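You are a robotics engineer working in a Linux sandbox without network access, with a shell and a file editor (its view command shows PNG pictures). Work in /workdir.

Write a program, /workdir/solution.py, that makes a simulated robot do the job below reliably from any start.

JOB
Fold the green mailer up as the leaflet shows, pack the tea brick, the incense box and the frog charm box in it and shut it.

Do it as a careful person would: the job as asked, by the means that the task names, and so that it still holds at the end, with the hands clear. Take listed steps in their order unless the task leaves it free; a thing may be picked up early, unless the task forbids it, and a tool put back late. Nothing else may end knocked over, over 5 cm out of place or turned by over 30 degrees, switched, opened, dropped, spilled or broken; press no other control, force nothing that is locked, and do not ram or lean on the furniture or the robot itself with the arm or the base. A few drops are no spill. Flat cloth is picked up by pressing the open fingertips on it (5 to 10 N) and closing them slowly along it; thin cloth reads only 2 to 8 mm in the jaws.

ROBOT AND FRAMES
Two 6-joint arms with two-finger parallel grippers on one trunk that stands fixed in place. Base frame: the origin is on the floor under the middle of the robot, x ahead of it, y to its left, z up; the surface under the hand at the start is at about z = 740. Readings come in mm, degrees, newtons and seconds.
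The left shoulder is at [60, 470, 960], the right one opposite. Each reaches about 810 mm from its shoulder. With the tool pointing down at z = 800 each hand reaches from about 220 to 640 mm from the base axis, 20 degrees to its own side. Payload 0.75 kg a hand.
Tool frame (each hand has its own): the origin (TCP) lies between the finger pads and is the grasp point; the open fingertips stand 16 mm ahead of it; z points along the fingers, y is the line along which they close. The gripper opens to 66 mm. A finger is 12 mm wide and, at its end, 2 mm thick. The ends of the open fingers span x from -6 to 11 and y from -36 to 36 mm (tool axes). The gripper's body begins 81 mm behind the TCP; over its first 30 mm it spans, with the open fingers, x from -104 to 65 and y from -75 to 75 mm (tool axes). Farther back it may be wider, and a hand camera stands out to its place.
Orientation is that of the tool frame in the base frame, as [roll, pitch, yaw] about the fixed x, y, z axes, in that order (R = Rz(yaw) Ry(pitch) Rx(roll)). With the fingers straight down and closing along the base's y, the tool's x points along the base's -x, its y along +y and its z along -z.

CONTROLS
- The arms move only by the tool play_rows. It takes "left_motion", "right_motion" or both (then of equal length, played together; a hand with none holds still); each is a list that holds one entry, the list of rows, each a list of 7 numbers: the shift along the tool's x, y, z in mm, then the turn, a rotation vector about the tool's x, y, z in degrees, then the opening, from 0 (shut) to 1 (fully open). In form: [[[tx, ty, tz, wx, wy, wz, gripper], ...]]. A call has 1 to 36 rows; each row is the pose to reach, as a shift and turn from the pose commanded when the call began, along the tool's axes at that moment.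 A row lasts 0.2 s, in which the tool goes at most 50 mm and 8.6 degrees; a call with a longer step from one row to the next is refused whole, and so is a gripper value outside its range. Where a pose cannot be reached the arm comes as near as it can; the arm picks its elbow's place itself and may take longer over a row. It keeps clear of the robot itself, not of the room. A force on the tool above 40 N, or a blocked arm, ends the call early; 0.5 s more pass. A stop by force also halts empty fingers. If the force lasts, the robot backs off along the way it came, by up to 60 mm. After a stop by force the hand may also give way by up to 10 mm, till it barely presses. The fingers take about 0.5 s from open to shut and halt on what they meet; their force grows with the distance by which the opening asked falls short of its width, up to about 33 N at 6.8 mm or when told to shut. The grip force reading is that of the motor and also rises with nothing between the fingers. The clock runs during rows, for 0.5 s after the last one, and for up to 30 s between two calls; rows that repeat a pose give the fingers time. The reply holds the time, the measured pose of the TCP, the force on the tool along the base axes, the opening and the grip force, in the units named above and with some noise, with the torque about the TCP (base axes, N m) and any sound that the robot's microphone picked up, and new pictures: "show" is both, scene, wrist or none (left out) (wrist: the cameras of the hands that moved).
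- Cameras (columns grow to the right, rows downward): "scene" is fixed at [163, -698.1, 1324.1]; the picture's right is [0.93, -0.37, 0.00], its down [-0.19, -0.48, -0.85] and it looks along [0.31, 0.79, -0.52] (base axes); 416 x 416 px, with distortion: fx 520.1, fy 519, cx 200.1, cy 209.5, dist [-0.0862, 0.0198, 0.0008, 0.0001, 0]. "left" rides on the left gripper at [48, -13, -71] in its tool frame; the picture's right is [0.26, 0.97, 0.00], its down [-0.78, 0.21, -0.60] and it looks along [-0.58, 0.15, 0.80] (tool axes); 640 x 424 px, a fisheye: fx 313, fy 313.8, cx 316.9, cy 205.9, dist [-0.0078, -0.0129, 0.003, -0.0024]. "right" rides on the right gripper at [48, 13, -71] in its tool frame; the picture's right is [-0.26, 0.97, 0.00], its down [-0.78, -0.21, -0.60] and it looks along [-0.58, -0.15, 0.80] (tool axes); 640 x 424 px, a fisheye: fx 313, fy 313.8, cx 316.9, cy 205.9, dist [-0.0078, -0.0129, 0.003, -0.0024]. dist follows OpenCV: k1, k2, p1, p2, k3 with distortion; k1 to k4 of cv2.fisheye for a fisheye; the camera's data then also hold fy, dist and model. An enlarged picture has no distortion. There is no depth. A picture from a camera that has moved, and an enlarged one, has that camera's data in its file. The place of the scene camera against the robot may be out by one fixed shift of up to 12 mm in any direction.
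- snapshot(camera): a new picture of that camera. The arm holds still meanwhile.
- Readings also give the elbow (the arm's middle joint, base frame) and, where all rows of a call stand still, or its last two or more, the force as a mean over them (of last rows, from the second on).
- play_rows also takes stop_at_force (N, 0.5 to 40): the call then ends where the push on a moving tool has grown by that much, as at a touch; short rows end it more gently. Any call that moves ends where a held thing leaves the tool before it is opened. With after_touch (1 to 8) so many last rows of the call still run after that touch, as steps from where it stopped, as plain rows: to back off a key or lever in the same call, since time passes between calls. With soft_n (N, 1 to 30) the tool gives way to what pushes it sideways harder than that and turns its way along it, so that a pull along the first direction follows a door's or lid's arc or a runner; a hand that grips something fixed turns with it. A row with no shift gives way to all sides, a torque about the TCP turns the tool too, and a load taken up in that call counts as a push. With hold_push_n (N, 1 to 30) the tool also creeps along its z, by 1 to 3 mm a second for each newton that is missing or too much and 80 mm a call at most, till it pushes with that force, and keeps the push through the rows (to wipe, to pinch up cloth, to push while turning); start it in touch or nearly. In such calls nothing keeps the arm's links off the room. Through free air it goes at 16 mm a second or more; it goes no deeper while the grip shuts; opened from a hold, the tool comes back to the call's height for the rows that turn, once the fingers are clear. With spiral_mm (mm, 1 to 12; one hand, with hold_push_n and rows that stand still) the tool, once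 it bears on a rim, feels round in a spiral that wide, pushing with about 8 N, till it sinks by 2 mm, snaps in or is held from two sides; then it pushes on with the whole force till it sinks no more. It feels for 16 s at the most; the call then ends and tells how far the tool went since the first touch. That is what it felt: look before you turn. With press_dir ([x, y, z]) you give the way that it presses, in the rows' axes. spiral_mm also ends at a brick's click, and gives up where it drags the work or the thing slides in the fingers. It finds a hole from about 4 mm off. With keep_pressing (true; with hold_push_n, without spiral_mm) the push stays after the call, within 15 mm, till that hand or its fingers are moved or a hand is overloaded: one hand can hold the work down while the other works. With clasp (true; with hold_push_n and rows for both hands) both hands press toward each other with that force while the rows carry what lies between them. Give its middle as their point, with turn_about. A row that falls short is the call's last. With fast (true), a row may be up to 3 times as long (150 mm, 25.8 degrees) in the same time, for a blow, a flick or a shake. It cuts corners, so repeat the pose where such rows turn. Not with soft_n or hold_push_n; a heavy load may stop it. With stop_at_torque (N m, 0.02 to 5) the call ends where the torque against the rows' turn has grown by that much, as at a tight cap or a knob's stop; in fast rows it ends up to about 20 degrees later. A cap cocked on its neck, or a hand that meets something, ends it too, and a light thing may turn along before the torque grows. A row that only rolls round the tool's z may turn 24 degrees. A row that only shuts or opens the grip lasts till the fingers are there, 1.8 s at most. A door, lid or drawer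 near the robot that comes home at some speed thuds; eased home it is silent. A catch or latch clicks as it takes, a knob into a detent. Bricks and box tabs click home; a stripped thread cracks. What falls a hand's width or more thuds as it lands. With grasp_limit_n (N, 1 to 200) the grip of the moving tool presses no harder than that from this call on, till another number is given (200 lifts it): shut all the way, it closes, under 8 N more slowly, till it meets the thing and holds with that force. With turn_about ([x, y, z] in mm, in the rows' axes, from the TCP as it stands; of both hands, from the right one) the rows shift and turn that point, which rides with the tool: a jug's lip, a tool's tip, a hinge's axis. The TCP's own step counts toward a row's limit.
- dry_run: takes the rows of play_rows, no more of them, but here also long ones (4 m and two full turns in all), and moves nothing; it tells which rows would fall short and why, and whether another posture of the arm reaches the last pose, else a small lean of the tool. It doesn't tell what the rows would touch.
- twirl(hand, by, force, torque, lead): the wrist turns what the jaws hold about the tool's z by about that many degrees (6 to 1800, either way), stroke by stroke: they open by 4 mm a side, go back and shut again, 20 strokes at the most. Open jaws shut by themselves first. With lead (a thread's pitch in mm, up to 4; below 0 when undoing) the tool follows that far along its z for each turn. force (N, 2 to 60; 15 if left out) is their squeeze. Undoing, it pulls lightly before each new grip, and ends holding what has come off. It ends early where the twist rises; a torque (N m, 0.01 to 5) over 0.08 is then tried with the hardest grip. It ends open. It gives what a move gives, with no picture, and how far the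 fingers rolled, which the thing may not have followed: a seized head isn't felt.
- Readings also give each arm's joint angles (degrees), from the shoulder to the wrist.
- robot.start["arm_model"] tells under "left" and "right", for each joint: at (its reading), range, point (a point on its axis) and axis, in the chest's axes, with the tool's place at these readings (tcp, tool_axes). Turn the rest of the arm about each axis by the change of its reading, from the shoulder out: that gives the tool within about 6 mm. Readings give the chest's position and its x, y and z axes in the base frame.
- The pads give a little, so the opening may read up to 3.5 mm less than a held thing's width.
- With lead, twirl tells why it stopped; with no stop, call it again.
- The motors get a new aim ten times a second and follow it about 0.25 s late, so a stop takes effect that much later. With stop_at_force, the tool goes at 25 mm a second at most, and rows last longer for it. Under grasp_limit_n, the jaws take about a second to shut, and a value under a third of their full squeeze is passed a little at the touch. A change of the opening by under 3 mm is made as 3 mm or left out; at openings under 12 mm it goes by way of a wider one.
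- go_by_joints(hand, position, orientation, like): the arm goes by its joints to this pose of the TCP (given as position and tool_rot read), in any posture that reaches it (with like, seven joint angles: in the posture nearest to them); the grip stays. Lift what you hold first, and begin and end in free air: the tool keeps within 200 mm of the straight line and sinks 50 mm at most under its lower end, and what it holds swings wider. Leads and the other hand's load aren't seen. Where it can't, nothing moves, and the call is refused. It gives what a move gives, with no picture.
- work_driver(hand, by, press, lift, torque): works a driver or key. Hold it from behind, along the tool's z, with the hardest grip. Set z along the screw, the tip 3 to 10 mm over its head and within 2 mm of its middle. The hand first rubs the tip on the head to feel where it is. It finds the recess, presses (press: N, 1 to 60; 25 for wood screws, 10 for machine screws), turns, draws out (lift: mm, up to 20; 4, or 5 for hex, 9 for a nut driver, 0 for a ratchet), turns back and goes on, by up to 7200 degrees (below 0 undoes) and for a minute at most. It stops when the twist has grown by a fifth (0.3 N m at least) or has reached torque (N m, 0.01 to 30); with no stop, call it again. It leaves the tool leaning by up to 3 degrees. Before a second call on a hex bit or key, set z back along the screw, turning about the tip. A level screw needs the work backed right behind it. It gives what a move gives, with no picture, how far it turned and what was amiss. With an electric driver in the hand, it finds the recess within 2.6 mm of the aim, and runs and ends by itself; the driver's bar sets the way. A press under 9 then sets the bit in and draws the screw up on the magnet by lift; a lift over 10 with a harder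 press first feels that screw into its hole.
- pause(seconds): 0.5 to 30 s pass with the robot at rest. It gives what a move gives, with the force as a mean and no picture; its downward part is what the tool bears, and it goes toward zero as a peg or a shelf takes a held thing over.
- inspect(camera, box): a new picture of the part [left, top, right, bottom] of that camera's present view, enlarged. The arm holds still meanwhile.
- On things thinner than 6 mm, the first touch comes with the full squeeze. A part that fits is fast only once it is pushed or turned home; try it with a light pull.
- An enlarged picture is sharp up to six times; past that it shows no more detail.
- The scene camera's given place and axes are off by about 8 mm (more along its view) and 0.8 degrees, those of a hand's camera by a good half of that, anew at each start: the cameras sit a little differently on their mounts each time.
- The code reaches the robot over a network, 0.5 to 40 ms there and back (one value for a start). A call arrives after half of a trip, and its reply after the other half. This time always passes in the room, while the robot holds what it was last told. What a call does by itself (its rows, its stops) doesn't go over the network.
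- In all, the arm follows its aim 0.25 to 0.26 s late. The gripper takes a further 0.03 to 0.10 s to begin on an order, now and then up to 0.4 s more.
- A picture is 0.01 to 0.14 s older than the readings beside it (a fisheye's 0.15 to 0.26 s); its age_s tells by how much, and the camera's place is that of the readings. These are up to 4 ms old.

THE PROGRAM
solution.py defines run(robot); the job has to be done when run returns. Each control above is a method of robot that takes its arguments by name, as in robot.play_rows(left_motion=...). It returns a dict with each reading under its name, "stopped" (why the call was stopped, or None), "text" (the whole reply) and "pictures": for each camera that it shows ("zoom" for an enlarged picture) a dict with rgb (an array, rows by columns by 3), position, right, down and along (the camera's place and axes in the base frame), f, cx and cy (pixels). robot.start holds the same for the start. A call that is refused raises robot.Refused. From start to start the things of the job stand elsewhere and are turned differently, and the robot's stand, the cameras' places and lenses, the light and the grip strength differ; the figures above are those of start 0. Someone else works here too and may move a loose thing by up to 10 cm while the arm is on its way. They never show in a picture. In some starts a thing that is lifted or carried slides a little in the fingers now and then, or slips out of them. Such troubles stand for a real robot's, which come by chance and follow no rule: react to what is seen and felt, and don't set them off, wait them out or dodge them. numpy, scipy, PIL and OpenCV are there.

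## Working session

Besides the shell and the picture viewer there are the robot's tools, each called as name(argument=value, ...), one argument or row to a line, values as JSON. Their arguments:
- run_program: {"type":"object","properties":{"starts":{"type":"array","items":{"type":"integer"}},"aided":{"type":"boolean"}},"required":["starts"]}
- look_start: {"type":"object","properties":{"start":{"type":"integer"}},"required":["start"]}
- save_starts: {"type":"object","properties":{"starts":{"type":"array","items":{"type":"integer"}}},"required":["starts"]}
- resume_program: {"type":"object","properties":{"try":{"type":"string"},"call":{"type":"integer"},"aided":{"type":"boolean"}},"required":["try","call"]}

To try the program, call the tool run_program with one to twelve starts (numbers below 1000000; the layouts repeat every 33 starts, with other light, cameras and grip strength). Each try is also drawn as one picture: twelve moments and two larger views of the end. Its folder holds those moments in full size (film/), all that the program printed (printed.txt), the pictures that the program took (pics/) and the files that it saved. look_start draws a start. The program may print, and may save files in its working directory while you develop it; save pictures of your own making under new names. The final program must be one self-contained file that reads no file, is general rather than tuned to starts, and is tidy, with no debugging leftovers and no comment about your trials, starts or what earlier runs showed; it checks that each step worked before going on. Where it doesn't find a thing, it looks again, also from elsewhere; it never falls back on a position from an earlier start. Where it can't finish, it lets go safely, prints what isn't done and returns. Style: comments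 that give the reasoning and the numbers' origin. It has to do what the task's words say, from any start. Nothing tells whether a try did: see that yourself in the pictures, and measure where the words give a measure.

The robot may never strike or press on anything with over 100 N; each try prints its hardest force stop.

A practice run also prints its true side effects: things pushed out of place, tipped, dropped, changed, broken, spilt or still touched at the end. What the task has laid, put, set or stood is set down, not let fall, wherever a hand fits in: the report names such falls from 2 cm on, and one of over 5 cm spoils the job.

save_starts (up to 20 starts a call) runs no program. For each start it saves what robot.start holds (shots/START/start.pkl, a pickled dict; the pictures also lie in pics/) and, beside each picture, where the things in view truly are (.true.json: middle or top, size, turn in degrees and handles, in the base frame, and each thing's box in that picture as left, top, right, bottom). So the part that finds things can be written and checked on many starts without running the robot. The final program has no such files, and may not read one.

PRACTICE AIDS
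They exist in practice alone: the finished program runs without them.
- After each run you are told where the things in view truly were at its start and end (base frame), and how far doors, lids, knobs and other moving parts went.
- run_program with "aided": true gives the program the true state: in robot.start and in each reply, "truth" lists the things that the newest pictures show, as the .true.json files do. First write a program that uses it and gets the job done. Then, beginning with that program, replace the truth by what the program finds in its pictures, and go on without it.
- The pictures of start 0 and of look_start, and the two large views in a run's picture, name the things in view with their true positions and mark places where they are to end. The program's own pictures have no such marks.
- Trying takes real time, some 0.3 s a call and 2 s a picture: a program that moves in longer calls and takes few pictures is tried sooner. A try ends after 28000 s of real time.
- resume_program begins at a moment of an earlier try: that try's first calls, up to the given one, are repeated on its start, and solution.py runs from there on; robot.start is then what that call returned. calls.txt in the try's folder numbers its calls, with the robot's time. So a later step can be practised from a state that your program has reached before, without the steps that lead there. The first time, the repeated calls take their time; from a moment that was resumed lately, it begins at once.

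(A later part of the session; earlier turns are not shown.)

```bash
cd /workdir/src; cat f_job.py g_fold.py z_dev.py t2.py dry.py; cat ../tmp/dump.py; cat ../dev/v.sh
```

```text
# ---------------------------------------------------------------------------------------------------------------
# The job

class Job(Hands):
    # Joints from which a hand sees the blank. They differ as much as they can, so that the views tell the
    # errors of the arm's joints apart from those of the camera's mount.
    SURVEY = [(45, 5, 100, 0, 65, -20), (69, 39, 59, -36, 85, -112), (39, 54, 42, 9, 90, -144), (26, 30, 98, 51, 77, -43),
              (28, 1, 142, 70, 54, -42), (38, 21, 128, 149, 30, 75), (74, 45, 58, -13, 85, 76), (60, 5, 95, 0, 75, 40)]

    def survey(self):
        """Looks at the flat blank from many postures, which places it and calibrates both arms against it."""
        for arm in self.arms.values():
            self.anchor(arm)
        self.park(self.arms[-1])
        for _ in range(3):
            views = []
            for arm in self.arms.values():
                for q in self.SURVEY:
                    self.swing(arm, vec(*q), 1)
                    self.play({arm: [(arm.goal, 1, NONE)] * 2})
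                    views.append(self.photo(arm))
                self.park(arm)
            mailer, _ = search_blank([arm.camera(picture, q) for arm, q, picture in views])
            mailer, agreeing = fit_arms(views, mailer)
            if agreeing >= 6:
                self.mailer = mailer
                return views
        raise Trouble('the flat mailer was not found')


    # -- Helpers for all steps. Panels are named as for the left side: 1 is the own side, -1 the other.

    def key(self, name):
        return name if isinstance(name, str) else (name[0], name[1] * self.side)

    def fold(self, name):
        return self.mailer.folds[self.key(name)]

    def expect(self, changes):
        self.mailer = self.mailer.changed({self.key(name): value for name, value in changes.items()})

    def placed(self, name, changes=()):
        return folded({**{panel: self.fold(panel) for panel in PANELS}, **dict(changes)})[name]

    def spot(self, name, point, changes=()):
        """Where a point of the flat blank's panel is, with the given creases changed."""
        axes, shift = self.placed(name, changes)
        return axes @ point + shift

    def riding(self, name, pose, changes=()):
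        """A pose given against the flat blank's panel, carried along with it."""
        axes, shift = self.placed(name, changes)
        return Pose(axes @ pose.at + shift, axes @ pose.axes, pose.grip, axes @ pose.push)

    def standing(self):
        """Points on whatever stands up from the table."""
        cloud = np.vstack([self.mailer.cloud(), *self.things.values()])
        return cloud[cloud[:, 2] > TABLE + 8]

    def lift_off(self, arm, step=60 * UP):
        """Takes the force off, then the hand away."""
        self.go(arm, *[self.aim(arm).moved(push=NONE)] * 2)
        self.go(arm, self.aim(arm).moved(step / 5), self.aim(arm).moved(step), speed=10)

    def pin(self, point, stroke, force=22):
        """The other hand pins the blank to the table at a point, clear of the own hand's stroke."""
        avoid = np.vstack([self.sweep(self.own, stroke), self.standing()])
        if self.other.push.any():
            self.lift_off(self.other)
        self.stand_back(self.own)
        for pose in self.free_poses(self.other, vec(*point, CARD), avoid):
            down = [pose.moved(height * UP) for height in (50, 12, 1)]
            if self.is_free(self.other, down):
                self.approach(self.other, down)
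                self.go(self.other, down[1], speed=10)
                self.go(self.other, down[2], speed=2)
                self.press([self.other], force)
                return
        raise Trouble('no place to hold the blank')

    def press(self, arms, force):
        """Leans on what lies under the hands till their readings show the force."""
        pushes = dict.fromkeys(arms, force / 2)
        for _ in range(3):
            self.play({arm: [(arm.goal, arm.grip, -push * UP)] * 2 for arm, push in pushes.items()})
            if all(abs(arm.force[2] - force) < 3 for arm in arms):
                break
            pushes = {arm: np.clip(push + .8 * (force - arm.force[2]), 3, force + 4) for arm, push in pushes.items()}

    def is_free(self, arm, stroke, need=6):
        """Whether the arm can make the stroke at ease, and without touching anything that stands."""
        ease, rows = self.rehearse(arm, stroke)
        cloud = self.obstacles(arm)
        cloud = cloud[cloud[:, 2] > TABLE + 8]
        return ease > 15 and all(hand_distance(*arm.pose(q), grip, cloud) > need for q, grip, _ in rows)

    def stand_back(self, arm):
        self.swing(arm, vec(25, -5, 105, 0, 65, 0), arm.grip)

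    def slide(self, x, y, yaw):
        """Both hands press on the blank and slide it to a new place."""
        self.face(1)
        step, spin = self.frame.T @ (vec(x, y, TABLE) - self.mailer.origin), wrap(yaw - self.mailer.yaw)
        shares = np.r_[0, steps(0, 1, 1 / max(norm(step) / 8, abs(spin) / 2.5, 1))]
        strokes = []
        for arm in (self.own, self.other):
            options = []
            for along, look, lean in itertools.product((0, 40, 85, 170), (-90, -45, 0), (10, 20)):
                axes = rz(-self.mailer.yaw) @ upright(look * arm.sign, 0, lean * arm.sign)
                stroke = [Pose(rz(spin * k) @ vec(along, 115 * arm.sign, CARD + 1) + step * k, axes) for k in shares]
                ease, rows = self.rehearse(arm, [stroke[0].moved(70 * UP), *stroke[::3], stroke[-1].moved(60 * UP)])
                if rows and (along < 50 or not self.fold(('back ear', arm.sign))):
                    deck = min(deck_distance(hand_points(*arm.pose(q), 0)) for q, _, _ in rows)
                    options.append((min(ease, deck - 5, 28) - along / 100, stroke))
            if not options or max(score for score, _ in options) < 10:
                raise Trouble('the blank lies out of reach')
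            strokes.append(max(options, key=lambda option: option[0])[1])
            self.approach(arm, [strokes[-1][0].moved(70 * UP), *strokes[-1]])
        self.go_both(*([s[0].moved(9 * UP)] for s in strokes), speed=10)
        self.go_both(*([s[0]] for s in strokes), speed=2)
        self.press(self.arms.values(), 20)
        # The table's friction would hold the soft arms back: it is fed forward.
        self.go_both(*([b.moved(push=arm.push + 5 * (b.at - a.at) / max(norm(b.at - a.at), 1)) for a, b in zip(s, s[1:])]
                       for s, arm in zip(strokes, self.arms.values())))
        self.report('slide', *[arm.force.round() for arm in self.arms.values()])
        self.go_both(*([s[-1].moved(push=-6 * UP), s[-1], s[-1], s[-1].moved(60 * UP)] for s in strokes), speed=8)
        self.mailer = self.mailer.changed({'x': x, 'y': y, 'yaw': yaw})

    # -- Folding panels that lie flat

    def scoop(self, edge, way, axes, path):
        """Lifts a flat panel by its cut edge. One finger is set on the table beside the edge and presses its pad
        against it, along the panel, so that friction carries the edge up. path(angle) is where the edge then is."""
        arm = self.own

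        def at(point, push=NONE):
            return finger_at(point, axes, -way, 1, push)

        self.go(arm, at(edge + 6 * way + 10 * UP), speed=10)
        self.go(arm, at(edge + 6 * way + 3 * UP), *[at(edge + 6 * way + 2 * UP, -5 * UP)] * 2, speed=2)
        level = (self.where(arm).at - at(NONE).at)[2] * UP
        self.go(arm, *(at(edge + level - k * way, -4 * UP - way * (k + 6) / 2) for k in (-4, -2, 0, 2, 4, 6, 6, 6)))
        beyond = (self.where(arm).at - at(edge).at) @ way
        self.report('scoop', level[2], beyond)
        touch = edge + level + beyond * way
        arm.goal = self.track(arm, [at(touch - UP)])[-1][0]
        poses = [at(touch + k * UP, -8 * way - (3 - 3 * k) * UP) for k in (0, .5, 1)]
        for angle in np.r_[2:12:1.5, 13:46:2.5]:
            force = np.interp(angle, (20, 45), (8, 2))
            poses.append(at(touch + path(angle) - path(0), -force * (way * cos(angle) + UP * sin(angle))))
        self.go(arm, *poses)

    def behind(self, names, edge, axes, angle, inset=14.):
        """One finger on the back of the last named panel, near its edge, with the creases bent by `angle` in all."""
        way = PANELS[names[-1]][1]
        point = self.spot(names[-1], vec(*edge, 0) - inset * way, dict.fromkeys(names, angle / len(names)))
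        lean, grip = np.interp(angle, (45, 130), (0, 10)), np.interp(angle, (60, 110), (1, .45))
        return finger_at(point, turn(np.cross(UP, way) * lean) @ axes, -way, grip)

    def let_go(self, names, edge, axes, top):
        """The way back from `top`: behind the panel as it springs back, then up."""
        clear = max(len(names) * set_after(top / len(names)) - 22, 25)
        back = [self.behind(names, edge, axes, angle) for angle in steps(top, clear, 6)]
        return back + [back[-1].moved(50 * UP)]

    def fold_flat(self, names, edge, axes, top, hold):
        """Scoops the last of the named panels up by a point of its edge and pushes it over to `top`."""
        way, point = PANELS[names[-1]][1], vec(*edge, 0)
        start = finger_at(point + 6 * way + 60 * UP, axes, -way)
        over = [self.behind(names, edge, axes, angle, np.interp(angle, (45, 80), (3, 14))) for angle in steps(45, top, 5)]
        back = self.let_go(names, edge, axes, top)
        stroke = [start, start.moved(-60 * UP), *over, *back]
        self.pin(hold, stroke)
        self.locate()
        self.approach(self.own, stroke)
        self.scoop(point, way, axes, lambda angle: self.spot(names[-1], point + UP * CARD / 2,
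                                                             dict.fromkeys(names, angle / len(names))))
        self.report_view('scooped')
        self.go(self.own, *over, over[-1])
        self.report_view('over')
        self.go(self.own, *back)
        self.expect(dict.fromkeys(names, set_after(top / len(names))))
        self.report_view('rest')

    def push_over(self, names, edge, axes, top, hold):
        """Pushes a panel that already stands up further over, to `top`."""
        first = max(sum(map(self.fold, names)) - 20, 22)
        start = self.behind(names, edge, axes, first, -12)
        over = [self.behind(names, edge, axes, angle) for angle in (first, *steps(first, top, 5), top)]
        back = self.let_go(names, edge, axes, top)
        stroke = [start.moved(50 * UP), start, *over, *back]
        if hold:
            self.pin(hold, stroke)
        self.locate()
        self.approach(self.own, stroke)
        self.go(self.own, start, *over, speed=10)
        self.report_view('pushed')
        self.go(self.own, *back)
        self.expect(dict.fromkeys(names, set_after(top / len(names))))
        self.report_view('rest')

    def report(self, *words):
        pass

    def report_view(self, tag):
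        pass

    def locate(self):
        pass


import pickle, time, traceback
from PIL import Image
np.set_printoptions(precision=1, suppress=True, linewidth=200)
TRUE={'front wall':'front','back wall':'back','lid':'lid','tuck flap':'tuck'}
for _w,_s in(('left',1),('right',-1)):
    for _a,_b in(('front ear','front ear'),('back ear','back ear'),('lid wing','wing'),('outer wall','side'),('wall top','top'),('inner wall','inner')): TRUE[f'{_w} {_a}']=(_b,_s)
def short(k): return k if isinstance(k,str) else ''.join(w[0] for w in k[0].split()).upper()+'-+'[k[1]>0]
class Dev(Job):
    def __init__(s,robot):
        super().__init__(robot); s.log=[]; s.T={}; s.n=0; s.k=0; s.off=np.zeros(3)
        s.scene={k:v for k,v in robot.start.get('pictures',{}).get('scene',{}).items() if k!='rgb'}
        if 'STATE' in globals():
            st=min(map(pickle.loads,STATE),key=lambda st:sum(norm(a.q-st['arms'][k]['q']) for k,a in s.arms.items()))
            for k,a in s.arms.items(): a.__dict__.update(st['arms'][k])
            s.__dict__.update(st['rest']); s.mailer=Mailer(*st['mailer']); s.face(s.side)
        s.note(robot.start,'start')
    def mark(s,name):
        m=s.mailer
        st={'arms':{k:a.__dict__ for k,a in s.arms.items()},'mailer':(m.x,m.y,m.yaw,m.folds),'rest':{k:v for k,v in s.__dict__.items() if k not in('robot','arms','own','other','mailer','log')}}
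        pickle.dump(st,open(f'state_{name}.pkl','wb')); open('marks.txt','a').write(f'{name} {s.n}\n')
    def note(s,r,control):
        for t in r.get('truth') or []: s.T[t['name'].replace('green mailer ','')]=dict(t,n=s.n)
        m=s.mailer
        s.log.append(dict(r,control=control,n=s.n,side=s.side,mailer=m and (m.x,m.y,m.yaw,dict(m.folds)),arm={k:dict(q=a.q,goal=a.goal,gap=a.gap,errors=a.errors,grip=a.grip) for k,a in s.arms.items()}))
    def call(s,control,**kw):
        r=super().call(control,**kw); s.n+=1; s.note(r,control)
        odd=[l for l in r['text'].split('\n') if not l.startswith(('left_','right_','chest','time')) and 'joints allow' not in l and l.strip()]
        if odd and control=='play_rows': print('!',s.n,str(odd)[:250])
        return r
    def true_place(s):
        t=s.T['green mailer']; A=[(0,0)]; B=[t['centre'][:2]]
        for n,xy in(('front wall',(-50.5,0)),('back wall',(50.5,0)),('left outer wall',(0,88.3)),('right outer wall',(0,-88.3))):
            if n in s.T and s.T[n]['n']==t['n']: A.append(xy); B.append(s.T[n]['pivot'][:2])
        A=np.array(A,float);B=np.array(B,float)
        return least_squares(lambda x:np.r_[(A@rz(x[2])[:2,:2].T+x[:2]-B).ravel(),wrap(x[2]-t['yaw']-90)],[*B[0],wrap(t['yaw']+90)]).x
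    def true_folds(s,age=99999): return {k:s.T[n]['now'] for n,k in TRUE.items() if n in s.T and s.T[n]['n']>=s.n-age}
    def tie(s):
        p=s.true_place(); m=s.mailer; d=m.yaw-p[2]; s.off=np.r_[vec(m.x,m.y)-rz(d)[:2,:2]@p[:2],d]
    def cheat(s):
        s.show(); p=s.true_place(); xy=rz(s.off[2])[:2,:2]@p[:2]+s.off[:2]; s.mailer=Mailer(*xy,p[2]+s.off[2],s.true_folds())
    def show(s,tag='',at=(40,0,40),mm=230,cams=()):
        P=s.mailer.origin+s.frame@vec(*at); sc=s.scene; uv=project(sc,P)[0]; r=mm*sc['f']/norm(P-sc['position'])
        out=s.call('inspect',camera='scene',box=[int(x) for x in(max(0,uv[0]-r),max(0,uv[1]-r),min(416,uv[0]+r),min(416,uv[1]+r))])
        if not tag: return
        s.k+=1; Image.fromarray(out['pictures']['zoom']['rgb']).save(f'v{s.k:02d}_{tag}.png')
        for a in cams: Image.fromarray(s.photo(a)[2]['rgb']).save(f'v{s.k:02d}_{tag}_{a.name}.png')
        if not s.T: print(tag); return
        t=s.T['green mailer']; miss=lambda a:','.join('%.0f'%x for x in s.where(a).at-s.aim(a).at)
        print(tag,f'own {miss(s.own)} oth {miss(s.other)} m',*['%.0f'%x for x in(*s.true_place(),t['tilt'])],'|',' '.join(f'{short(k)}={v:.0f}' for k,v in s.true_folds(3).items() if abs(v)>1.5))
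    def report(s,*w): print('  ',*[round(x,1) if isinstance(x,float) else x for x in w])
    def report_view(s,tag): s.show(tag)
    def locate(s): s.cheat()
    def save(s):
        pickle.dump(s.log,open('log.pkl','wb'))
def run(robot):
    b=Dev(robot)
    try: trial(b)
    except Exception as e:
        print('FAIL',b.n,repr(e)[:200],[f'{f.name}:{f.lineno}' for f in traceback.extract_tb(e.__traceback__)][1:7])
        if b.mailer: b.show('ERR')
    finally: b.save()
def trial(b):
    for _ in range(3):
        b.slide(325,10,-30); b.locate(); b.show('slid')
        if abs(b.mailer.yaw+30)<3: break
    b.mark('slid'); F=(['front'],(-117.8,65),upright(90,-8,5))
    b.fold_flat(*F,95,(-5,15)); b.mark('up')
    b.push_over(*F,150,(28,0))
    b.push_over(*F,165,None); b.mark('165')
    b.push_over(*F,178,None)
# dry.py trial.py : runs a trial without the robot, printing margins per move
import pickle,glob,sys,time
open('/workdir/tmp/all.py','w').write(''.join(open(f).read() for f in sorted(glob.glob('/workdir/src/[a-y]_*.py'))+['/workdir/src/z_dev.py']+sys.argv[1:2]))
exec(compile(open('/workdir/tmp/all.py').read(),'/workdir/tmp/all.py','exec'))
class Fake: start=pickle.load(open('/workdir/shots/14/start.pkl','rb'))
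class Dry(Dev):
    def __init__(s):
        super().__init__(Fake); s.mailer=Mailer(336,28,7); s.acc={}
        for a in s.arms.values(): a.goal=a.q=a.sent=s.PARK.copy()
    def call(s,c,**k):
        for a in s.arms.values(): a.q=a.goal.copy()
        return {'stopped':None,'text':''}
    def play(s,tr):
        for a,rows in tr.items():
            o=s.arms[-a.sign]; O=hand_points(*o.pose(o.goal),o.grip); C=s.standing()
            for q,g,_ in rows:
                p,R=a.pose(q); P=hand_points(p,R,g)
                v=[a.ease(q),deck_distance(P),hand_distance(p,R,g,O) if len(tr)==1 else 60,P[-len(BODY_POINTS):,2].min()-TABLE]
                s.acc[a.name]=np.minimum(s.acc.get(a.name,[999]*4),v)
        super().play(tr)
    def show(s,tag='',**k):
        if tag: print(f'{tag:10s}',*[f"{h} ease/deck/hand/table {v.round().astype(int)}" for h,v in s.acc.items()]); s.acc={}
    def cheat(s): pass
    def mark(s,n): pass
    def tie(s): pass
    def survey(s): pass
    def report(s,*w): pass
t=time.time(); trial(Dry()); print('cpu %.0f'%(time.time()-t))
import sys
exec(open('/workdir/dev/env2.py').read())
L=load(sys.argv[1]); a0,a1=int(sys.argv[2]),int(sys.argv[3])
st=pickle.load(open('/workdir/shots/14/start.pkl','rb')); A={1:Arm(st,'left'),-1:Arm(st,'right')}
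for d in L:
    if not a0<=d['n']<=a1: continue
    if d['control']!='play_rows':
        T=[t for t in d.get('truth') or [] if t['name']=='green mailer']
        print(d['n'],d['control'],*[(t['centre'],t['yaw']+90) for t in T]); continue
    m=Mailer(*d['mailer']); F=rz(m.yaw)@np.diag([1,d['side'],1]); o=[]
    for k in(d['side'],-d['side']):
        s=d['arm'][k]; f=lambda q:(lambda p,R:F.T@(p+R@TIP-m.origin))(*A[k].pose(q,s['errors']))
        o.append(f"{f(s['goal']).round().astype(int)} miss {f(s['q'])-f(s['goal'])} gap {s['gap']:.0f} F {(F.T@d[A[k].name+'_wrist_force']).round().astype(int)}")
    print(d['n'],'%.0f'%d['time'],' | '.join(o))
#!/bin/bash
# v.sh cols width pattern : sheet of the newest run's saved views
d=$(ls -d /workdir/runs/* | tail -1); [ -n "$RUN" ] && d=$(ls -d /workdir/runs/$RUN*|tail -1); cols=$1; w=$2; shift 2
f=""; for p in "$@"; do f="$f $(ls $d/$p)"; done
python3 /workdir/dev/sheet.py $cols $w $f
```

```bash
cd /workdir; cat runs/033_start22/printed.txt | tail -40; cat runs/033_start22/marks.txt; ls runs/033_start22; cat dev/env2.py
```

```text
   slide [-11.   8.  17.] [6. 3. 5.]
slid own -0,1,-0 oth -1,-0,1 m 333 8 -22 0 | 
   slide [-10.   8.  17.] [7. 2. 6.]
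slid own -0,1,1 oth -1,-0,1 m 331 9 -26 0 | 
   slide [4. 2. 5.] [ 4. -1.  7.]
slid own 0,-1,0 oth -0,1,-0 m 325 11 -28 0 | 
   scoop 1.2 -1.5
scooped own 1,0,-0 oth 5,3,3 m 329 12 -30 0 | 
over own 0,1,-2 oth 5,3,3 m 329 12 -30 0 | 
rest own -0,-1,1 oth 5,3,3 m 329 12 -30 0 | 
pushed own -1,1,-1 oth 1,2,3 m 329 14 -30 0 | 
rest own 0,-2,1 oth 1,2,3 m 329 14 -30 0 | 
pushed own -2,-1,-3 oth 1,3,3 m 329 14 -30 0 | 
rest own -1,-1,1 oth 1,3,3 m 329 14 -30 0 | 
pushed own 0,-1,-0 oth 1,3,3 m 329 14 -30 0 | 
rest own -2,-2,1 oth 1,3,3 m 329 14 -30 0 | 
slid 84
up 100
165 119
calls.txt
film
film.png
log.pkl
marks.txt
pics
printed.txt
solution.py
state_165.pkl
state_slid.pkl
state_up.pkl
v01_slid.png
v02_slid.png
v03_slid.png
v04_scooped.png
v05_over.png
v06_rest.png
v07_pushed.png
v08_rest.png
v09_pushed.png
v10_rest.png
v11_pushed.png
v12_rest.png
import pickle,glob
open('/workdir/tmp/all2.py','w').write(''.join(open(f).read() for f in sorted(glob.glob('/workdir/src/[a-y]_*.py'))+['/workdir/src/z_dev.py']))
exec(compile(open('/workdir/tmp/all2.py').read(),'/workdir/tmp/all2.py','exec'))
def load(run): return pickle.load(open(sorted(glob.glob(f'/workdir/runs/{run}*'))[-1]+'/log.pkl','rb'))
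def sheet(ims,cols,out='/workdir/tmp/s.png'):
    ims=list(ims)
    while len(ims)%cols: ims.append(ims[0]*0)
    Image.fromarray(np.vstack([np.hstack(ims[i:i+cols]) for i in range(0,len(ims),cols)])).save(out)
```

```bash
cd /workdir; python3 tmp/dump.py 033 0 101 | tail -42; dev/v.sh 3 500 'v0[3-8]*'
```

```text
60 125 [  0 115   4] miss [-1.5 -1.1  0.2] gap 0 F [ 0 -1 23] | [   0 -115    4] miss [-1.1  0.9 -0.3] gap 0 F [-1 -3 20]
61 128 [ 49 103   4] miss [-0.5 -0.2  0.1] gap 0 F [-10   9  17] | [-82 -87   4] miss [-3.1 -1.3 -0.2] gap 0 F [6 3 5]
62 131 [ 49 103  64] miss [ 0.   0.7 -0.2] gap 0 F [-1  1 -3] | [-82 -87  64] miss [-0.8  0.2  0.6] gap 0 F [-2  0 -3]
63 inspect ([333.0, 8.0, 742.0], -22.0)
64 inspect ([333.0, 8.0, 742.0], -22.0)
65 132 [  0 115  74] miss [0.7 0.2 1.5] gap 0 F [ 6 -2 -2] | [ -26 -113   64] miss [-0.9  0.   1. ] gap 0 F [ 0 -1 -3]
66 133 [  0 115  74] miss [-0.6  0.4  1.7] gap 0 F [ 4 -3 -3] | [   0 -115   74] miss [-0.8 -2.  -0.6] gap 0 F [ 1 -2 -3]
67 135 [  0 115  13] miss [ 0.2 -1.2  0.2] gap 0 F [2 0 2] | [   0 -115   13] miss [ 1.6 -0.4  0.6] gap 0 F [0 2 2]
68 136 [  0 115   4] miss [-1.2 -0.8  0.3] gap 0 F [-1  2  6] | [   0 -115    4] miss [ 1.4 -1.6 -0.2] gap 0 F [-1 -3  6]
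69 137 [  0 115   4] miss [-1.  -0.8  0.1] gap 0 F [-3  2 19] | [   0 -115    4] miss [ 1.7 -1.5 -0.4] gap 0 F [ 1 -4 19]
70 138 [  4 115   4] miss [ 0.3 -0.6  0.2] gap 0 F [-12   4  17] | [ -26 -113    4] miss [-1.4 -0.9 -0.2] gap 0 F [5 5 6]
71 141 [  4 115  64] miss [-0.1  0.8  0.8] gap 0 F [-2  0 -3] | [ -26 -113   64] miss [-0.5 -0.1  1.2] gap 0 F [ 0  0 -4]
72 inspect ([331.0, 9.0, 742.0], -26.0)
73 inspect ([331.0, 9.0, 742.0], -26.0)
74 142 [  0 115  74] miss [-0.6  1.6  1. ] gap 0 F [-1  0 -4] | [ -16 -115   64] miss [-0.5  0.2  1.6] gap 0 F [ 0 -1 -3]
75 143 [  0 115  74] miss [-0.4  1.8  1.9] gap 0 F [-1  0 -3] | [   0 -115   74] miss [ 0.  -0.4  0.4] gap 0 F [ 0 -1 -3]
76 145 [  0 115  13] miss [-0.9  1.7 -1.6] gap 0 F [1 0 2] | [   0 -115   13] miss [2.  0.4 1.6] gap 0 F [0 2 2]
77 146 [  0 115   4] miss [-0.7  1.8  0.2] gap 0 F [-3  0  6] | [   0 -115    4] miss [ 1.7 -1.1  0. ] gap 0 F [0 0 4]
78 147 [  0 115   4] miss [-0.5  2.   0.1] gap 0 F [-1  1 19] | [   0 -115    4] miss [ 2.  -0.9 -0.4] gap 0 F [ 0  0 17]
79 148 [  0 115   4] miss [-0.3  2.  -0. ] gap 0 F [ 0  1 24] | [   0 -115    4] miss [ 2.1 -0.9 -0.4] gap 0 F [ 1  2 22]
80 149 [  0 115   4] miss [-0.4  1.9  0.1] gap 0 F [-4  3 20] | [   0 -115    4] miss [ 2.  -0.9 -0.4] gap 0 F [ 1 -1 18]
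81 150 [ -1 115   4] miss [-1.1  1.2  0.4] gap 0 F [3 3 5] | [ -16 -115    4] miss [-2.2 -1.8  0.1] gap 0 F [4 1 7]
82 153 [ -1 115  64] miss [ 0.1 -0.6  0.1] gap 0 F [-1  1 -2] | [ -16 -115   64] miss [-0.1  0.6 -0.1] gap 0 F [ 0 -3 -3]
83 inspect ([325.0, 11.0, 742.0], -28.0)
84 inspect ([325.0, 11.0, 742.0], -28.0)
85 156 [-69 298 265] miss [0.  0.1 0.5] gap 0 F [ 5 -1  0] | [  -5 -114   64] miss [-0.1  1.8  1.5] gap 0 F [-1  0 -2]
86 162 [-69 298 265] miss [-1.9  0.9  0.3] gap 0 F [4 0 1] | [-5 15 53] miss [ 1.3 -1.9 -1.8] gap 0 F [-2 -7  1]
87 163 [-69 298 265] miss [-2.2  1.   0.2] gap 0 F [ 4 -1  0] | [-5 15 15] miss [ 1.7 -1.5 -1.6] gap 0 F [-2 -7  3]
88 165 [-69 298 265] miss [-2.3  1.1  0.2] gap 0 F [4 0 0] | [-5 15  4] miss [1.8 1.2 3.2] gap 0 F [-1 -8  6]
89 166 [-69 298 265] miss [-2.5  1.1  0.2] gap 0 F [3 0 0] | [-5 15  4] miss [2.1 1.6 2.8] gap 0 F [ -1 -10  21]
90 inspect ([326.0, 13.0, 741.0], -28.0)
91 170 [-91  65  65] miss [ 0.1 -1.2  1. ] gap 66 F [2 0 2] | [-5 13  4] miss [2.  1.8 2.8] gap 0 F [  0 -13  22]
92 172 [-91  65  15] miss [-0.1 -2.   0.4] gap 66 F [1 0 3] | [-5 13  4] miss [2.1 1.9 2.8] gap 0 F [  0 -12  22]
93 173 [-91  65   7] miss [-1.3 -1.7 -0.8] gap 66 F [ 2  0 14] | [-5 13  4] miss [2.1 2.  2.8] gap 0 F [ -1 -11  21]
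94 175 [-79  65   6] miss [-4.5 -1.7 -0.6] gap 66 F [-18   4  15] | [-5 13  4] miss [2.4 2.1 2.7] gap 0 F [ 0 -9 21]
95 181 [-64  65  54] miss [ 1.1  0.5 -0.4] gap 66 F [-2  1 -4] | [-5 13  4] miss [5.4 2.6 3.1] gap 0 F [ 2 -9 22]
96 inspect ([329.0, 12.0, 741.0], -30.0)
97 184 [-28  65  60] miss [ 0.1  0.7 -2.1] gap 41 F [-4  3  2] | [-5 13  4] miss [5.3 2.6 3.1] gap 0 F [ 2 -8 21]
98 inspect ([329.0, 12.0, 741.0], -30.0)
99 187 [-66  65  79] miss [-0.3 -0.7  1.3] gap 66 F [ 0  0 -3] | [-5 13  4] miss [5.3 2.8 3.1] gap 0 F [ 2 -7 22]
100 inspect ([329.0, 12.0, 741.0], -30.0)
101 188 [-66  65  79] miss [-0.1 -0.8  2.2] gap 66 F [-1  0 -3] | [-5 13  4] miss [4.9 3.3 3.2] gap 0 F [ 1 -7  9]
```

View /workdir/tmp/s.png

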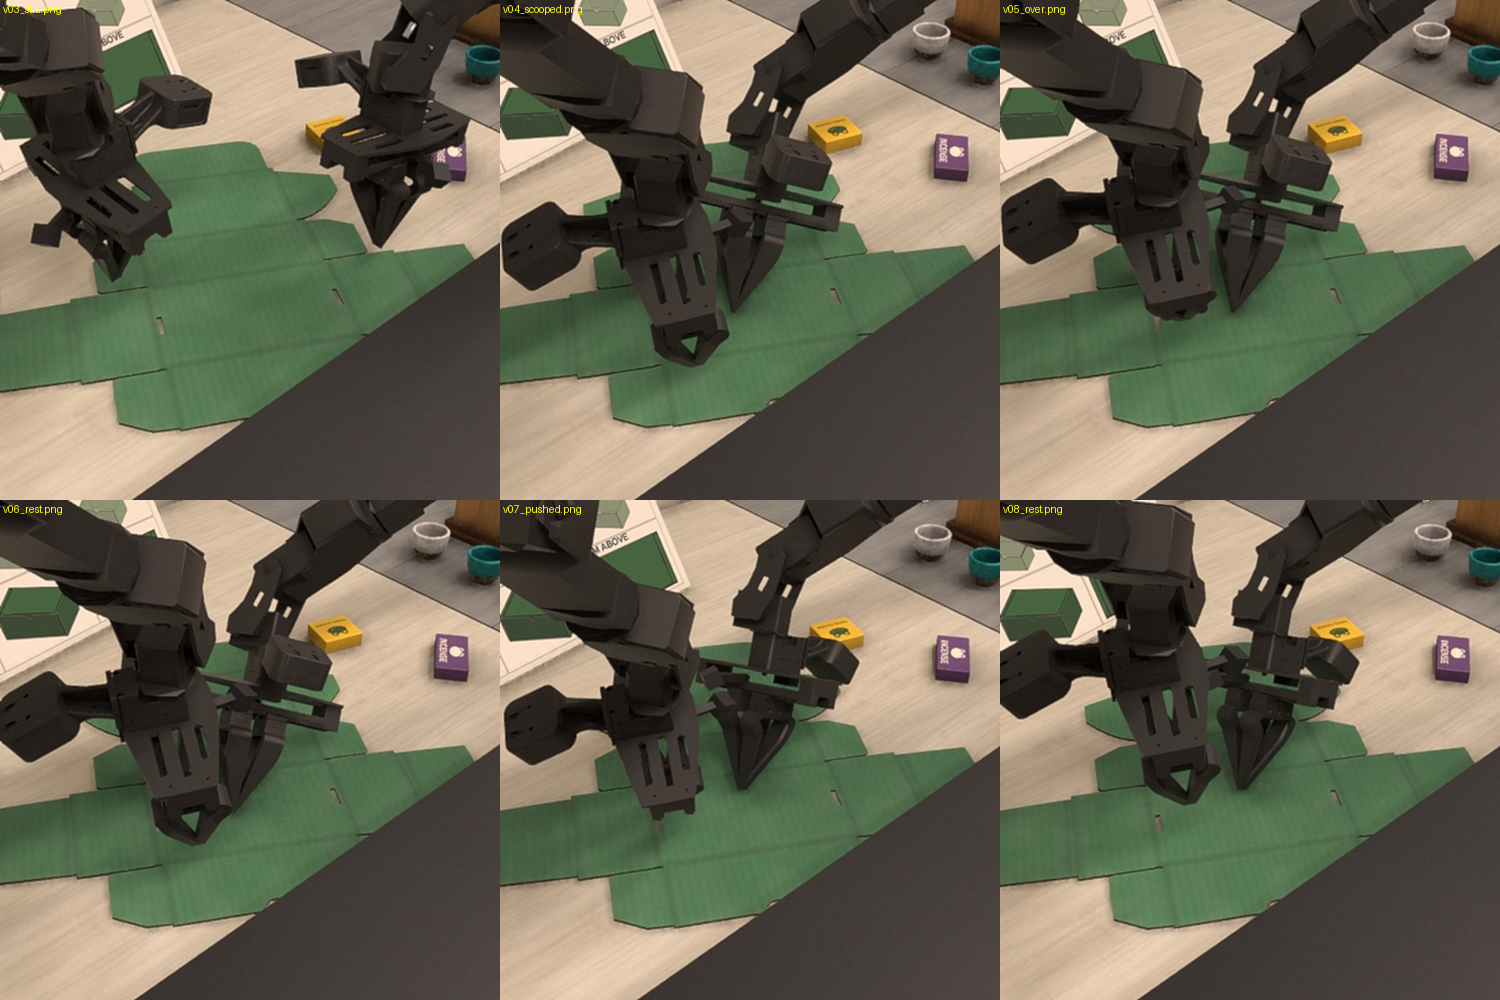

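```bash
cd /workdir/src; python3 - <<'E'
import re
s=open('z_dev.py').read()
s=s.replace("errors=a.errors,grip=a.grip)","errors=a.errors,grip=a.grip,sent=a.sent,push=a.push)")
s=s.replace("    def report(s,*w):","""    def peek(s,tag=''):
        s.show(); t=s.T['green mailer']; F=s.frame.T; a=s.own; o=s.other; p=s.true_place()
        f=lambda v,k=0:' '.join(f'%.{k}f'%x for x in v)
        print(tag,'at',f(s.where(a).at,1),'miss',f(s.where(a).at-s.aim(a).at,1),'F',f(F@a.force),'| o',f(s.where(o).at-s.aim(o).at,1),'F',f(F@o.force),'| m',f((*p,t['tilt']),1),' '.join(f'{short(k)}={v:.1f}' for k,v in s.true_folds(1).items() if abs(v)>.5))
    def report(s,*w):""")
open('z_dev.py','w').write(s)
E
cat > t2.py <<'E'
def trial(b):
    names,edge,axes=['front'],(-117.8,65),upright(90,-8,5); top=95
    way, point = PANELS[names[-1]][1], vec(*edge, 0)
    start = finger_at(point + 6 * way + 60 * UP, axes, -way)
    over = [b.behind(names, edge, axes, angle, np.interp(angle, (45, 80), (3, 14))) for angle in steps(45, top, 5)]
    stroke = [start, start.moved(-60 * UP), *over]
    b.pin((-5,15), stroke); b.locate(); b.approach(b.own, stroke); b.mark('ready')
    arm=b.own; edge=point; print(b.aim(b.other).axes[:,2])
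    path=lambda angle: b.spot('front', point + UP * CARD / 2, {'front':angle})
    def at(point, push=NONE): return finger_at(point, axes, -way, 1, push)
    b.go(arm, at(edge + 6 * way + 10 * UP), speed=10); b.peek('above')
    b.go(arm, at(edge + 6 * way + 3 * UP), *[at(edge + 6 * way + 2 * UP, -5 * UP)] * 2, speed=2); b.peek('down')
    level = (b.where(arm).at - at(NONE).at)[2] * UP
    for k in (-4, -2, 0, 2, 4, 6, 6, 6): b.go(arm, at(edge + level - k * way, -4 * UP - way * (k + 6) / 2)); b.peek(f'in{k}')
    beyond = (b.where(arm).at - at(edge).at) @ way
    touch = edge + level + beyond * way
    arm.goal = b.track(arm, [at(touch - UP)])[-1][0]
    poses = [at(touch + k * UP, -8 * way - (3 - 3 * k) * UP) for k in (0, .5, 1)]
    for angle in np.r_[2:12:1.5, 13:25:2.5]:
        force = np.interp(angle, (20, 45), (8, 2))
        poses.append(at(touch + path(angle) - path(0), -force * (way * cos(angle) + UP * sin(angle))))
    for p in poses: b.go(arm,p); b.peek('up')
E
ST=033/slid ./mk.sh t2.py
```

```text
033_start22 ['slid 84']
```

resume_program(
  try="033_start22",
  call=84,
  aided=true,
)

```text
start 22: the program ran to its end; ended at 190 s after 57 calls; force stops 0; side effects: post box is still touched; picture: runs/034_start22/film.png
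truly, at the start (base frame, mm): green mailer middle [340.0, 6.0, 741.0], turned -85.0 degrees; tea brick middle [444.0, 275.0, 748.0], turned 142.0 degrees; green mailer inside top [344.0, 7.0, 743.0], turned -85.0 degrees; incense box middle [358.0, -316.0, 748.0], turned 128.0 degrees; frog charm box middle [476.0, -252.0, 748.0], turned 73.0 degrees; green mailer left back ear middle [413.0, 120.0, 741.0], turned to 0.0 degrees (shut 90.0, open 0.0); green mailer left outer wall middle [329.0, 128.0, 741.0], turned to -0.0 degrees (shut 90.0, open 0.0); green mailer left wall top middle [326.0, 164.0, 741.0], turned to -0.0 degrees (shut 90.0, open 0.0); green mailer left inner wall middle [323.0, 200.0, 741.0], turned to -0.0 degrees (shut 90.0, open 0.0); green mailer left lid wing middle [496.0, 122.0, 741.0], turned to 0.0 degrees (shut 90.0, open 0.0); green mailer back wall middle [424.0, 14.0, 741.0], turned to -0.0 degrees (shut 90.0, open 0.0); green mailer left front ear middle [248.0, 106.0, 741.0], turned to -0.0 degrees (shut 90.0, open 0.0); green mailer lid middle [506.0, 21.0, 741.0], turned to -0.0 degrees (shut 90.0, open 0.0); green mailer front wall middle [257.0, -1.0, 741.0], turned to 0.0 degrees (shut 90.0, open 0.0); green mailer right inner wall middle [358.0, -188.0, 741.0], turned to -0.0 degrees (shut 90.0, open 0.0); green mailer tuck flap middle [584.0, 28.0, 741.0], turned to -0.0 degrees (shut 90.0, open 0.0)
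truly, at the end (base frame, mm): green mailer middle [329.0, 12.0, 741.0], turned -119.0 degrees; tea brick middle [444.0, 275.0, 748.0], turned 142.0 degrees; green mailer inside top [332.0, 10.0, 743.0], turned -119.0 degrees; incense box middle [358.0, -316.0, 748.0], turned 128.0 degrees; frog charm box middle [476.0, -252.0, 748.0], turned 73.0 degrees; green mailer left front ear middle [309.0, 146.0, 742.0], turned to 0.0 degrees (shut 90.0, open 0.0); green mailer front wall middle [256.0, 53.0, 742.0], turned to 0.0 degrees (shut 90.0, open 0.0); green mailer back wall middle [402.0, -29.0, 742.0], turned to 0.0 degrees (shut 90.0, open 0.0); green mailer left outer wall middle [388.0, 118.0, 742.0], turned to 0.0 degrees (shut 90.0, open 0.0); green mailer left wall top middle [406.0, 150.0, 742.0], turned to 0.2 degrees (shut 90.0, open 0.0); green mailer left back ear middle [453.0, 65.0, 742.0], turned to 0.0 degrees (shut 90.0, open 0.0); green mailer right outer wall middle [269.0, -95.0, 742.0], turned to 0.0 degrees (shut 90.0, open 0.0); green mailer right back ear middle [349.0, -122.0, 742.0], turned to 0.0 degrees (shut 90.0, open 0.0); green mailer right front ear middle [205.0, -42.0, 742.0], turned to 0.0 degrees (shut 90.0, open 0.0); green mailer left inner wall middle [424.0, 182.0, 742.0], turned to -0.0 degrees (shut 90.0, open 0.0); green mailer lid middle [474.0, -69.0, 742.0], turned to -0.0 degrees (shut 90.0, open 0.0)
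truly, parts that move: green mailer left back ear turns from 90 (shut) to 0 (open) degrees: 0 at the start, 0 to 0 on the way, 0 at the end; green mailer left outer wall turns from 90 (shut) to 0 (open) degrees: -0 at the start, -0 to -0 on the way, 0 at the end; green mailer left wall top turns from 90 (shut) to 0 (open) degrees: -0 at the start, -0 to 0.2 on the way, 0.2 at the end; green mailer left inner wall turns from 90 (shut) to 0 (open) degrees: -0 at the start, -0 to -0 on the way, -0 at the end; green mailer left lid wing turns from 90 (shut) to 0 (open) degrees: 0 at the start, 0 to 0 on the way, 0 at the end; green mailer back wall turns from 90 (shut) to 0 (open) degrees: -0 at the start, -0 to -0 on the way, 0 at the end; green mailer left front ear turns from 90 (shut) to 0 (open) degrees: -0 at the start, -0 to -0 on the way, 0 at the end; green mailer lid turns from 90 (shut) to 0 (open) degrees: -0 at the start, -0 to -0 on the way, -0 at the end
| o 1.9 1.6 3.0 F 1 -9 21 | m 325.2 13.0 -28.3 0.0 
in-4 at -92.4 63.1 5.7 miss -3.3 -2.1 -0.1 F -9 1 12 | o 1.9 1.6 3.0 F 1 -9 21 | m 325.2 13.0 -28.3 0.0 
in-2 at -92.2 63.3 5.3 miss -5.1 -1.9 -0.6 F -12 2 13 | o 2.0 1.6 3.0 F -1 -10 22 | m 325.2 13.0 -28.3 0.0 
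in0 at -92.0 63.2 5.1 miss -6.9 -2.0 -0.7 F -15 1 16 | o 2.0 1.6 3.0 F 1 -9 22 | m 325.2 13.0 -28.3 0.0 
in2 at -88.8 63.4 5.1 miss -5.7 -1.8 -0.7 F -17 5 16 | o 2.0 1.7 2.9 F 1 -10 22 | m 325.2 13.0 -28.3 0.0 
in4 at -84.7 63.5 5.4 miss -3.6 -1.7 -0.4 F -17 2 14 | o 2.0 1.7 3.0 F 0 -10 23 | m 325.2 13.0 -28.3 0.0 
in6 at -83.8 63.4 5.4 miss -4.7 -1.8 -0.5 F -19 3 14 | o 2.1 1.7 2.9 F 1 -10 22 | m 325.2 13.0 -28.3 0.0 
in6 at -83.7 63.4 5.3 miss -4.6 -1.8 -0.6 F -20 3 14 | o 2.1 1.7 2.9 F 2 -9 21 | m 325.2 13.0 -28.3 0.0 
in6 at -83.8 63.4 5.2 miss -4.6 -1.8 -0.7 F -20 5 13 | o 2.1 1.7 3.0 F 1 -10 23 | m 325.2 13.0 -28.3 0.0 
up at -80.4 64.5 5.8 miss 3.3 -0.7 -0.1 F -5 -1 -3 | o 4.5 2.2 3.2 F 2 -9 24 | m 328.0 11.6 -29.0 0.0 
up at -80.0 64.9 5.8 miss 3.8 -0.3 -0.5 F -7 1 -4 | o 4.8 2.3 3.2 F 2 -9 21 | m 328.0 11.8 -29.1 0.0 
up at -79.8 65.1 6.0 miss 4.0 -0.1 -0.9 F -5 -1 -4 | o 5.1 2.3 3.2 F 3 -8 21 | m 328.4 11.8 -28.9 0.0 
up at -79.6 65.2 6.3 miss 4.1 -0.0 -1.9 F -5 -0 -4 | o 5.0 2.2 2.9 F 3 -8 22 | m 328.6 11.8 -28.9 0.0 front=0.6
up at -79.4 65.4 7.0 miss 4.2 0.2 -3.0 F -7 0 -5 | o 5.0 2.2 2.9 F 2 -8 20 | m 329.0 11.8 -29.1 0.0 front=1.1
up at -79.6 65.5 8.8 miss 3.9 0.3 -2.9 F -6 0 -4 | o 5.1 2.4 2.8 F 2 -9 22 | m 329.0 11.8 -29.1 0.0 front=2.7
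up at -79.3 65.5 10.2 miss 4.0 0.3 -3.3 F -6 1 -3 | o 5.2 2.4 2.8 F 2 -8 22 | m 329.0 11.8 -29.1 0.0 front=3.9
up at -79.2 65.3 13.1 miss 3.9 0.1 -2.1 F -6 1 -5 | o 5.2 2.4 2.8 F 2 -9 22 | m 329.0 11.8 -29.1 0.0 front=6.2
up at -78.9 65.4 14.8 miss 3.9 0.1 -2.2 F -6 1 -4 | o 5.2 2.4 2.8 F 2 -8 22 | m 329.0 11.8 -29.1 0.0 front=7.6
up at -78.8 65.4 15.1 miss 3.7 0.2 -3.6 F -5 1 -4 | o 5.2 2.4 2.8 F 2 -9 22 | m 329.0 11.8 -29.1 0.0 front=7.9
up at -78.3 65.5 18.0 miss 3.7 0.3 -3.0 F -6 1 -5 | o 5.3 2.4 2.8 F 3 -8 22 | m 329.0 11.8 -29.1 0.0 front=10.3
up at -72.8 66.4 26.3 miss 8.5 1.2 2.5 F -2 1 -3 | o 5.1 2.5 2.9 F 2 -8 22 | m 329.0 11.8 -29.1 0.0 
up at -71.8 67.1 28.9 miss 8.7 1.9 2.3 F -2 0 -4 | o 5.1 2.5 2.8 F 1 -9 21 | m 329.0 11.8 -29.1 0.0 
up at -71.3 66.9 30.4 miss 8.2 1.7 1.0 F -1 0 -2 | o 5.1 2.5 2.8 F 2 -8 22 | m 329.0 11.8 -29.1 0.0 
up at -70.8 67.2 34.0 miss 7.6 2.0 1.8 F -1 -0 -2 | o 5.1 2.5 2.8 F 4 -9 22 | m 329.0 11.8 -29.1 0.0
```

```bash
cd /workdir; cat > tmp/tq.py <<'E'
import sys
exec(open('/workdir/dev/env2.py').read())
L=load(sys.argv[1]); st=pickle.load(open('/workdir/shots/22/start.pkl','rb')); A={1:Arm(st,'left'),-1:Arm(st,'right')}
np.set_printoptions(precision=2,suppress=True,linewidth=200,floatmode='fixed',sign=' ')
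for k in map(int,sys.argv[2].split(',')):
  last=None
  for d in L:
    if d['control']!='play_rows': continue
    s=d['arm'][k]; a=A[k]; tcp,_,pts,ax=a.chain(s['q'])
    F=np.array(d[a.name+'_wrist_force']); T=np.array(d[a.name+'_ft_torque'])
    tau=-(np.cross(ax,tcp-pts)@F/1000+ax@T)
    if last is not None and np.allclose(last,s['sent']): continue
    last=s['sent']
    print(d['n'],'e',s['sent']-s['q'],'tau',tau,'F',F.round())
E
python3 tmp/tq.py 034 1,-1; head -3 runs/034_start22/printed.txt
```

```text
85 e [-0.15 -1.82  0.09 -0.12  0.26  0.65] tau [-0.19 -0.27  1.38 -0.14  1.16 -0.01] F [ 5.00 -3.00 -0.00]
91 e [-0.15 -0.17  0.21  0.02 -0.48  0.08] tau [-0.06  0.50  0.44  0.05 -0.00  0.05] F [ 0.00 -1.00  1.00]
92 e [-0.15 -0.12  0.08  0.04 -0.20 -0.17] tau [-0.16  0.49  0.44 -0.01  0.04  0.02] F [ 0.00 -1.00  1.00]
94 e [-0.07  0.35  0.29 -0.33 -0.03  0.20] tau [ 0.09  5.60  3.02 -0.05  0.14  0.01] F [ 1.00 -1.00 14.00]
96 e [-0.55  0.42 -0.75 -0.62  0.24  0.10] tau [-1.38  2.95 -1.33 -0.46 -1.53 -0.03] F [-7.00  5.00 12.00]
98 e [-0.68  0.29 -0.70 -0.83 -0.56  0.12] tau [-1.92  2.94 -2.30 -0.60 -2.18 -0.01] F [-10.00   7.00  13.00]
100 e [-0.86  0.34 -1.03 -1.00 -0.69  0.35] tau [-2.55  3.30 -2.97 -0.82 -2.70 -0.03] F [-12.00   8.00  16.00]
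102 e [-0.88  0.18 -0.88 -0.81 -0.98  0.15] tau [-1.96  2.63 -4.61 -0.68 -3.56  0.00] F [-13.00  12.00  16.00]
104 e [-0.94  0.08 -0.83 -0.37 -0.85 -0.29] tau [-2.67  1.97 -4.41 -0.81 -3.27  0.04] F [-14.00  10.00  14.00]
106 e [-1.10  0.01 -0.86 -0.40 -1.34 -0.16] tau [-2.74  1.88 -5.04 -0.80 -3.55  0.05] F [-15.00  12.00  14.00]
112 e [-0.64 -2.70 -0.19 -0.35 -1.32  0.74] tau [-1.42 -2.46 -2.80 -0.31 -1.29  0.10] F [-5.00  2.00 -3.00]
114 e [-0.61 -2.95 -0.29 -0.18 -1.19  0.63] tau [-1.17 -3.12 -3.97 -0.26 -1.60  0.09] F [-6.00  5.00 -4.00]
116 e [-0.48 -3.18 -0.38 -0.59 -1.14  0.82] tau [-1.43 -2.67 -2.90 -0.23 -1.28  0.13] F [-5.00  2.00 -4.00]
118 e [-0.46 -3.30 -0.38 -0.61 -0.95  0.83] tau [-1.24 -2.91 -3.04 -0.17 -1.21  0.15] F [-4.00  2.00 -4.00]
120 e [-0.42 -3.39 -0.44 -0.59 -0.66  0.94] tau [-1.43 -3.36 -3.85 -0.22 -1.45  0.13] F [-6.00  4.00 -5.00]
122 e [-0.43 -3.31 -0.53 -0.61 -0.58  0.94] tau [-1.34 -2.92 -3.42 -0.17 -1.26  0.15] F [-6.00  3.00 -4.00]
124 e [-0.43 -3.31 -0.60 -0.61 -0.38  0.93] tau [-0.95 -2.59 -3.24 -0.10 -1.26  0.13] F [-5.00  4.00 -3.00]
126 e [-0.46 -3.08 -0.67 -0.61 -0.40  0.92] tau [-1.12 -3.18 -3.63 -0.13 -1.35  0.16] F [-5.00  4.00 -5.00]
128 e [-0.44 -3.03 -0.75 -0.63 -0.21  0.88] tau [-1.26 -2.87 -3.45 -0.17 -1.29  0.15] F [-5.00  4.00 -4.00]
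130 e [-0.45 -3.16 -0.83 -0.62  0.08  0.86] tau [-0.98 -2.73 -3.01 -0.11 -1.11  0.14] F [-4.00  3.00 -4.00]
132 e [-0.43 -2.98 -0.93 -0.61  0.19  0.85] tau [-0.91 -3.14 -3.38 -0.11 -1.15  0.13] F [-4.00  4.00 -5.00]
134 e [-0.04 -2.32 -0.72 -0.51  0.26  0.60] tau [-0.16 -1.68 -1.60 -0.10 -0.43 -0.03] F [-2.00  2.00 -3.00]
136 e [-0.11 -2.27 -0.75  0.11  0.36 -0.06] tau [-0.34 -1.97 -1.59 -0.12 -0.35 -0.01] F [-2.00  1.00 -4.00]
138 e [-0.15 -2.35 -0.82  0.13  0.65 -0.13] tau [-0.04 -1.02 -0.73 -0.02 -0.09 -0.02] F [-0.00  0.00 -2.00]
140 e [-0.09 -2.13 -0.89  0.13  0.64 -0.03] tau [-0.23 -0.96 -0.84 -0.08 -0.16 -0.02] F [-1.00  1.00 -2.00]
85 e [ 0.12 -2.29 -0.38  0.01  0.11 -0.05] tau [-0.32 -1.14 -0.91 -0.06 -0.15  0.00] F [-1.00 -0.00 -3.00]
86 e [ 0.01 -0.26 -1.07  0.35  0.34 -0.10] tau [-0.66  0.31 -1.32  0.29 -1.04  0.02] F [-4.00 -5.00  2.00]
87 e [ 0.03 -0.40 -0.73  0.34 -0.25  0.15] tau [-0.90  0.37 -1.16  0.11 -1.23 -0.03] F [-4.00 -4.00  3.00]
88 e [ 0.04  0.14 -0.85 -0.00 -0.27  0.11] tau [-0.34  1.87 -0.46  0.01 -1.27 -0.01] F [-3.00 -5.00  6.00]
89 e [ 0.05  1.79  0.05 -0.84 -0.64 -0.08] tau [ 0.33  9.68  2.57 -1.14 -2.37  0.01] F [-4.00 -9.00 21.00]
[-0.6  0.3 -0.7]
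above at -91.9 62.6 15.1 miss -0.8 -2.6 0.5 F 0 -1 1 | o 1.8 1.5 2.9 F 0 -10 22 | m 325.2 13.0 -28.3 0.0 
down at -92.6 62.9 5.8 miss -1.4 -2.3 -0.7 F 1 -0 14 | o 1.9 1.6 3.0 F 1 -9 21 | m 325.2 13.0 -28.3 0.0 
```

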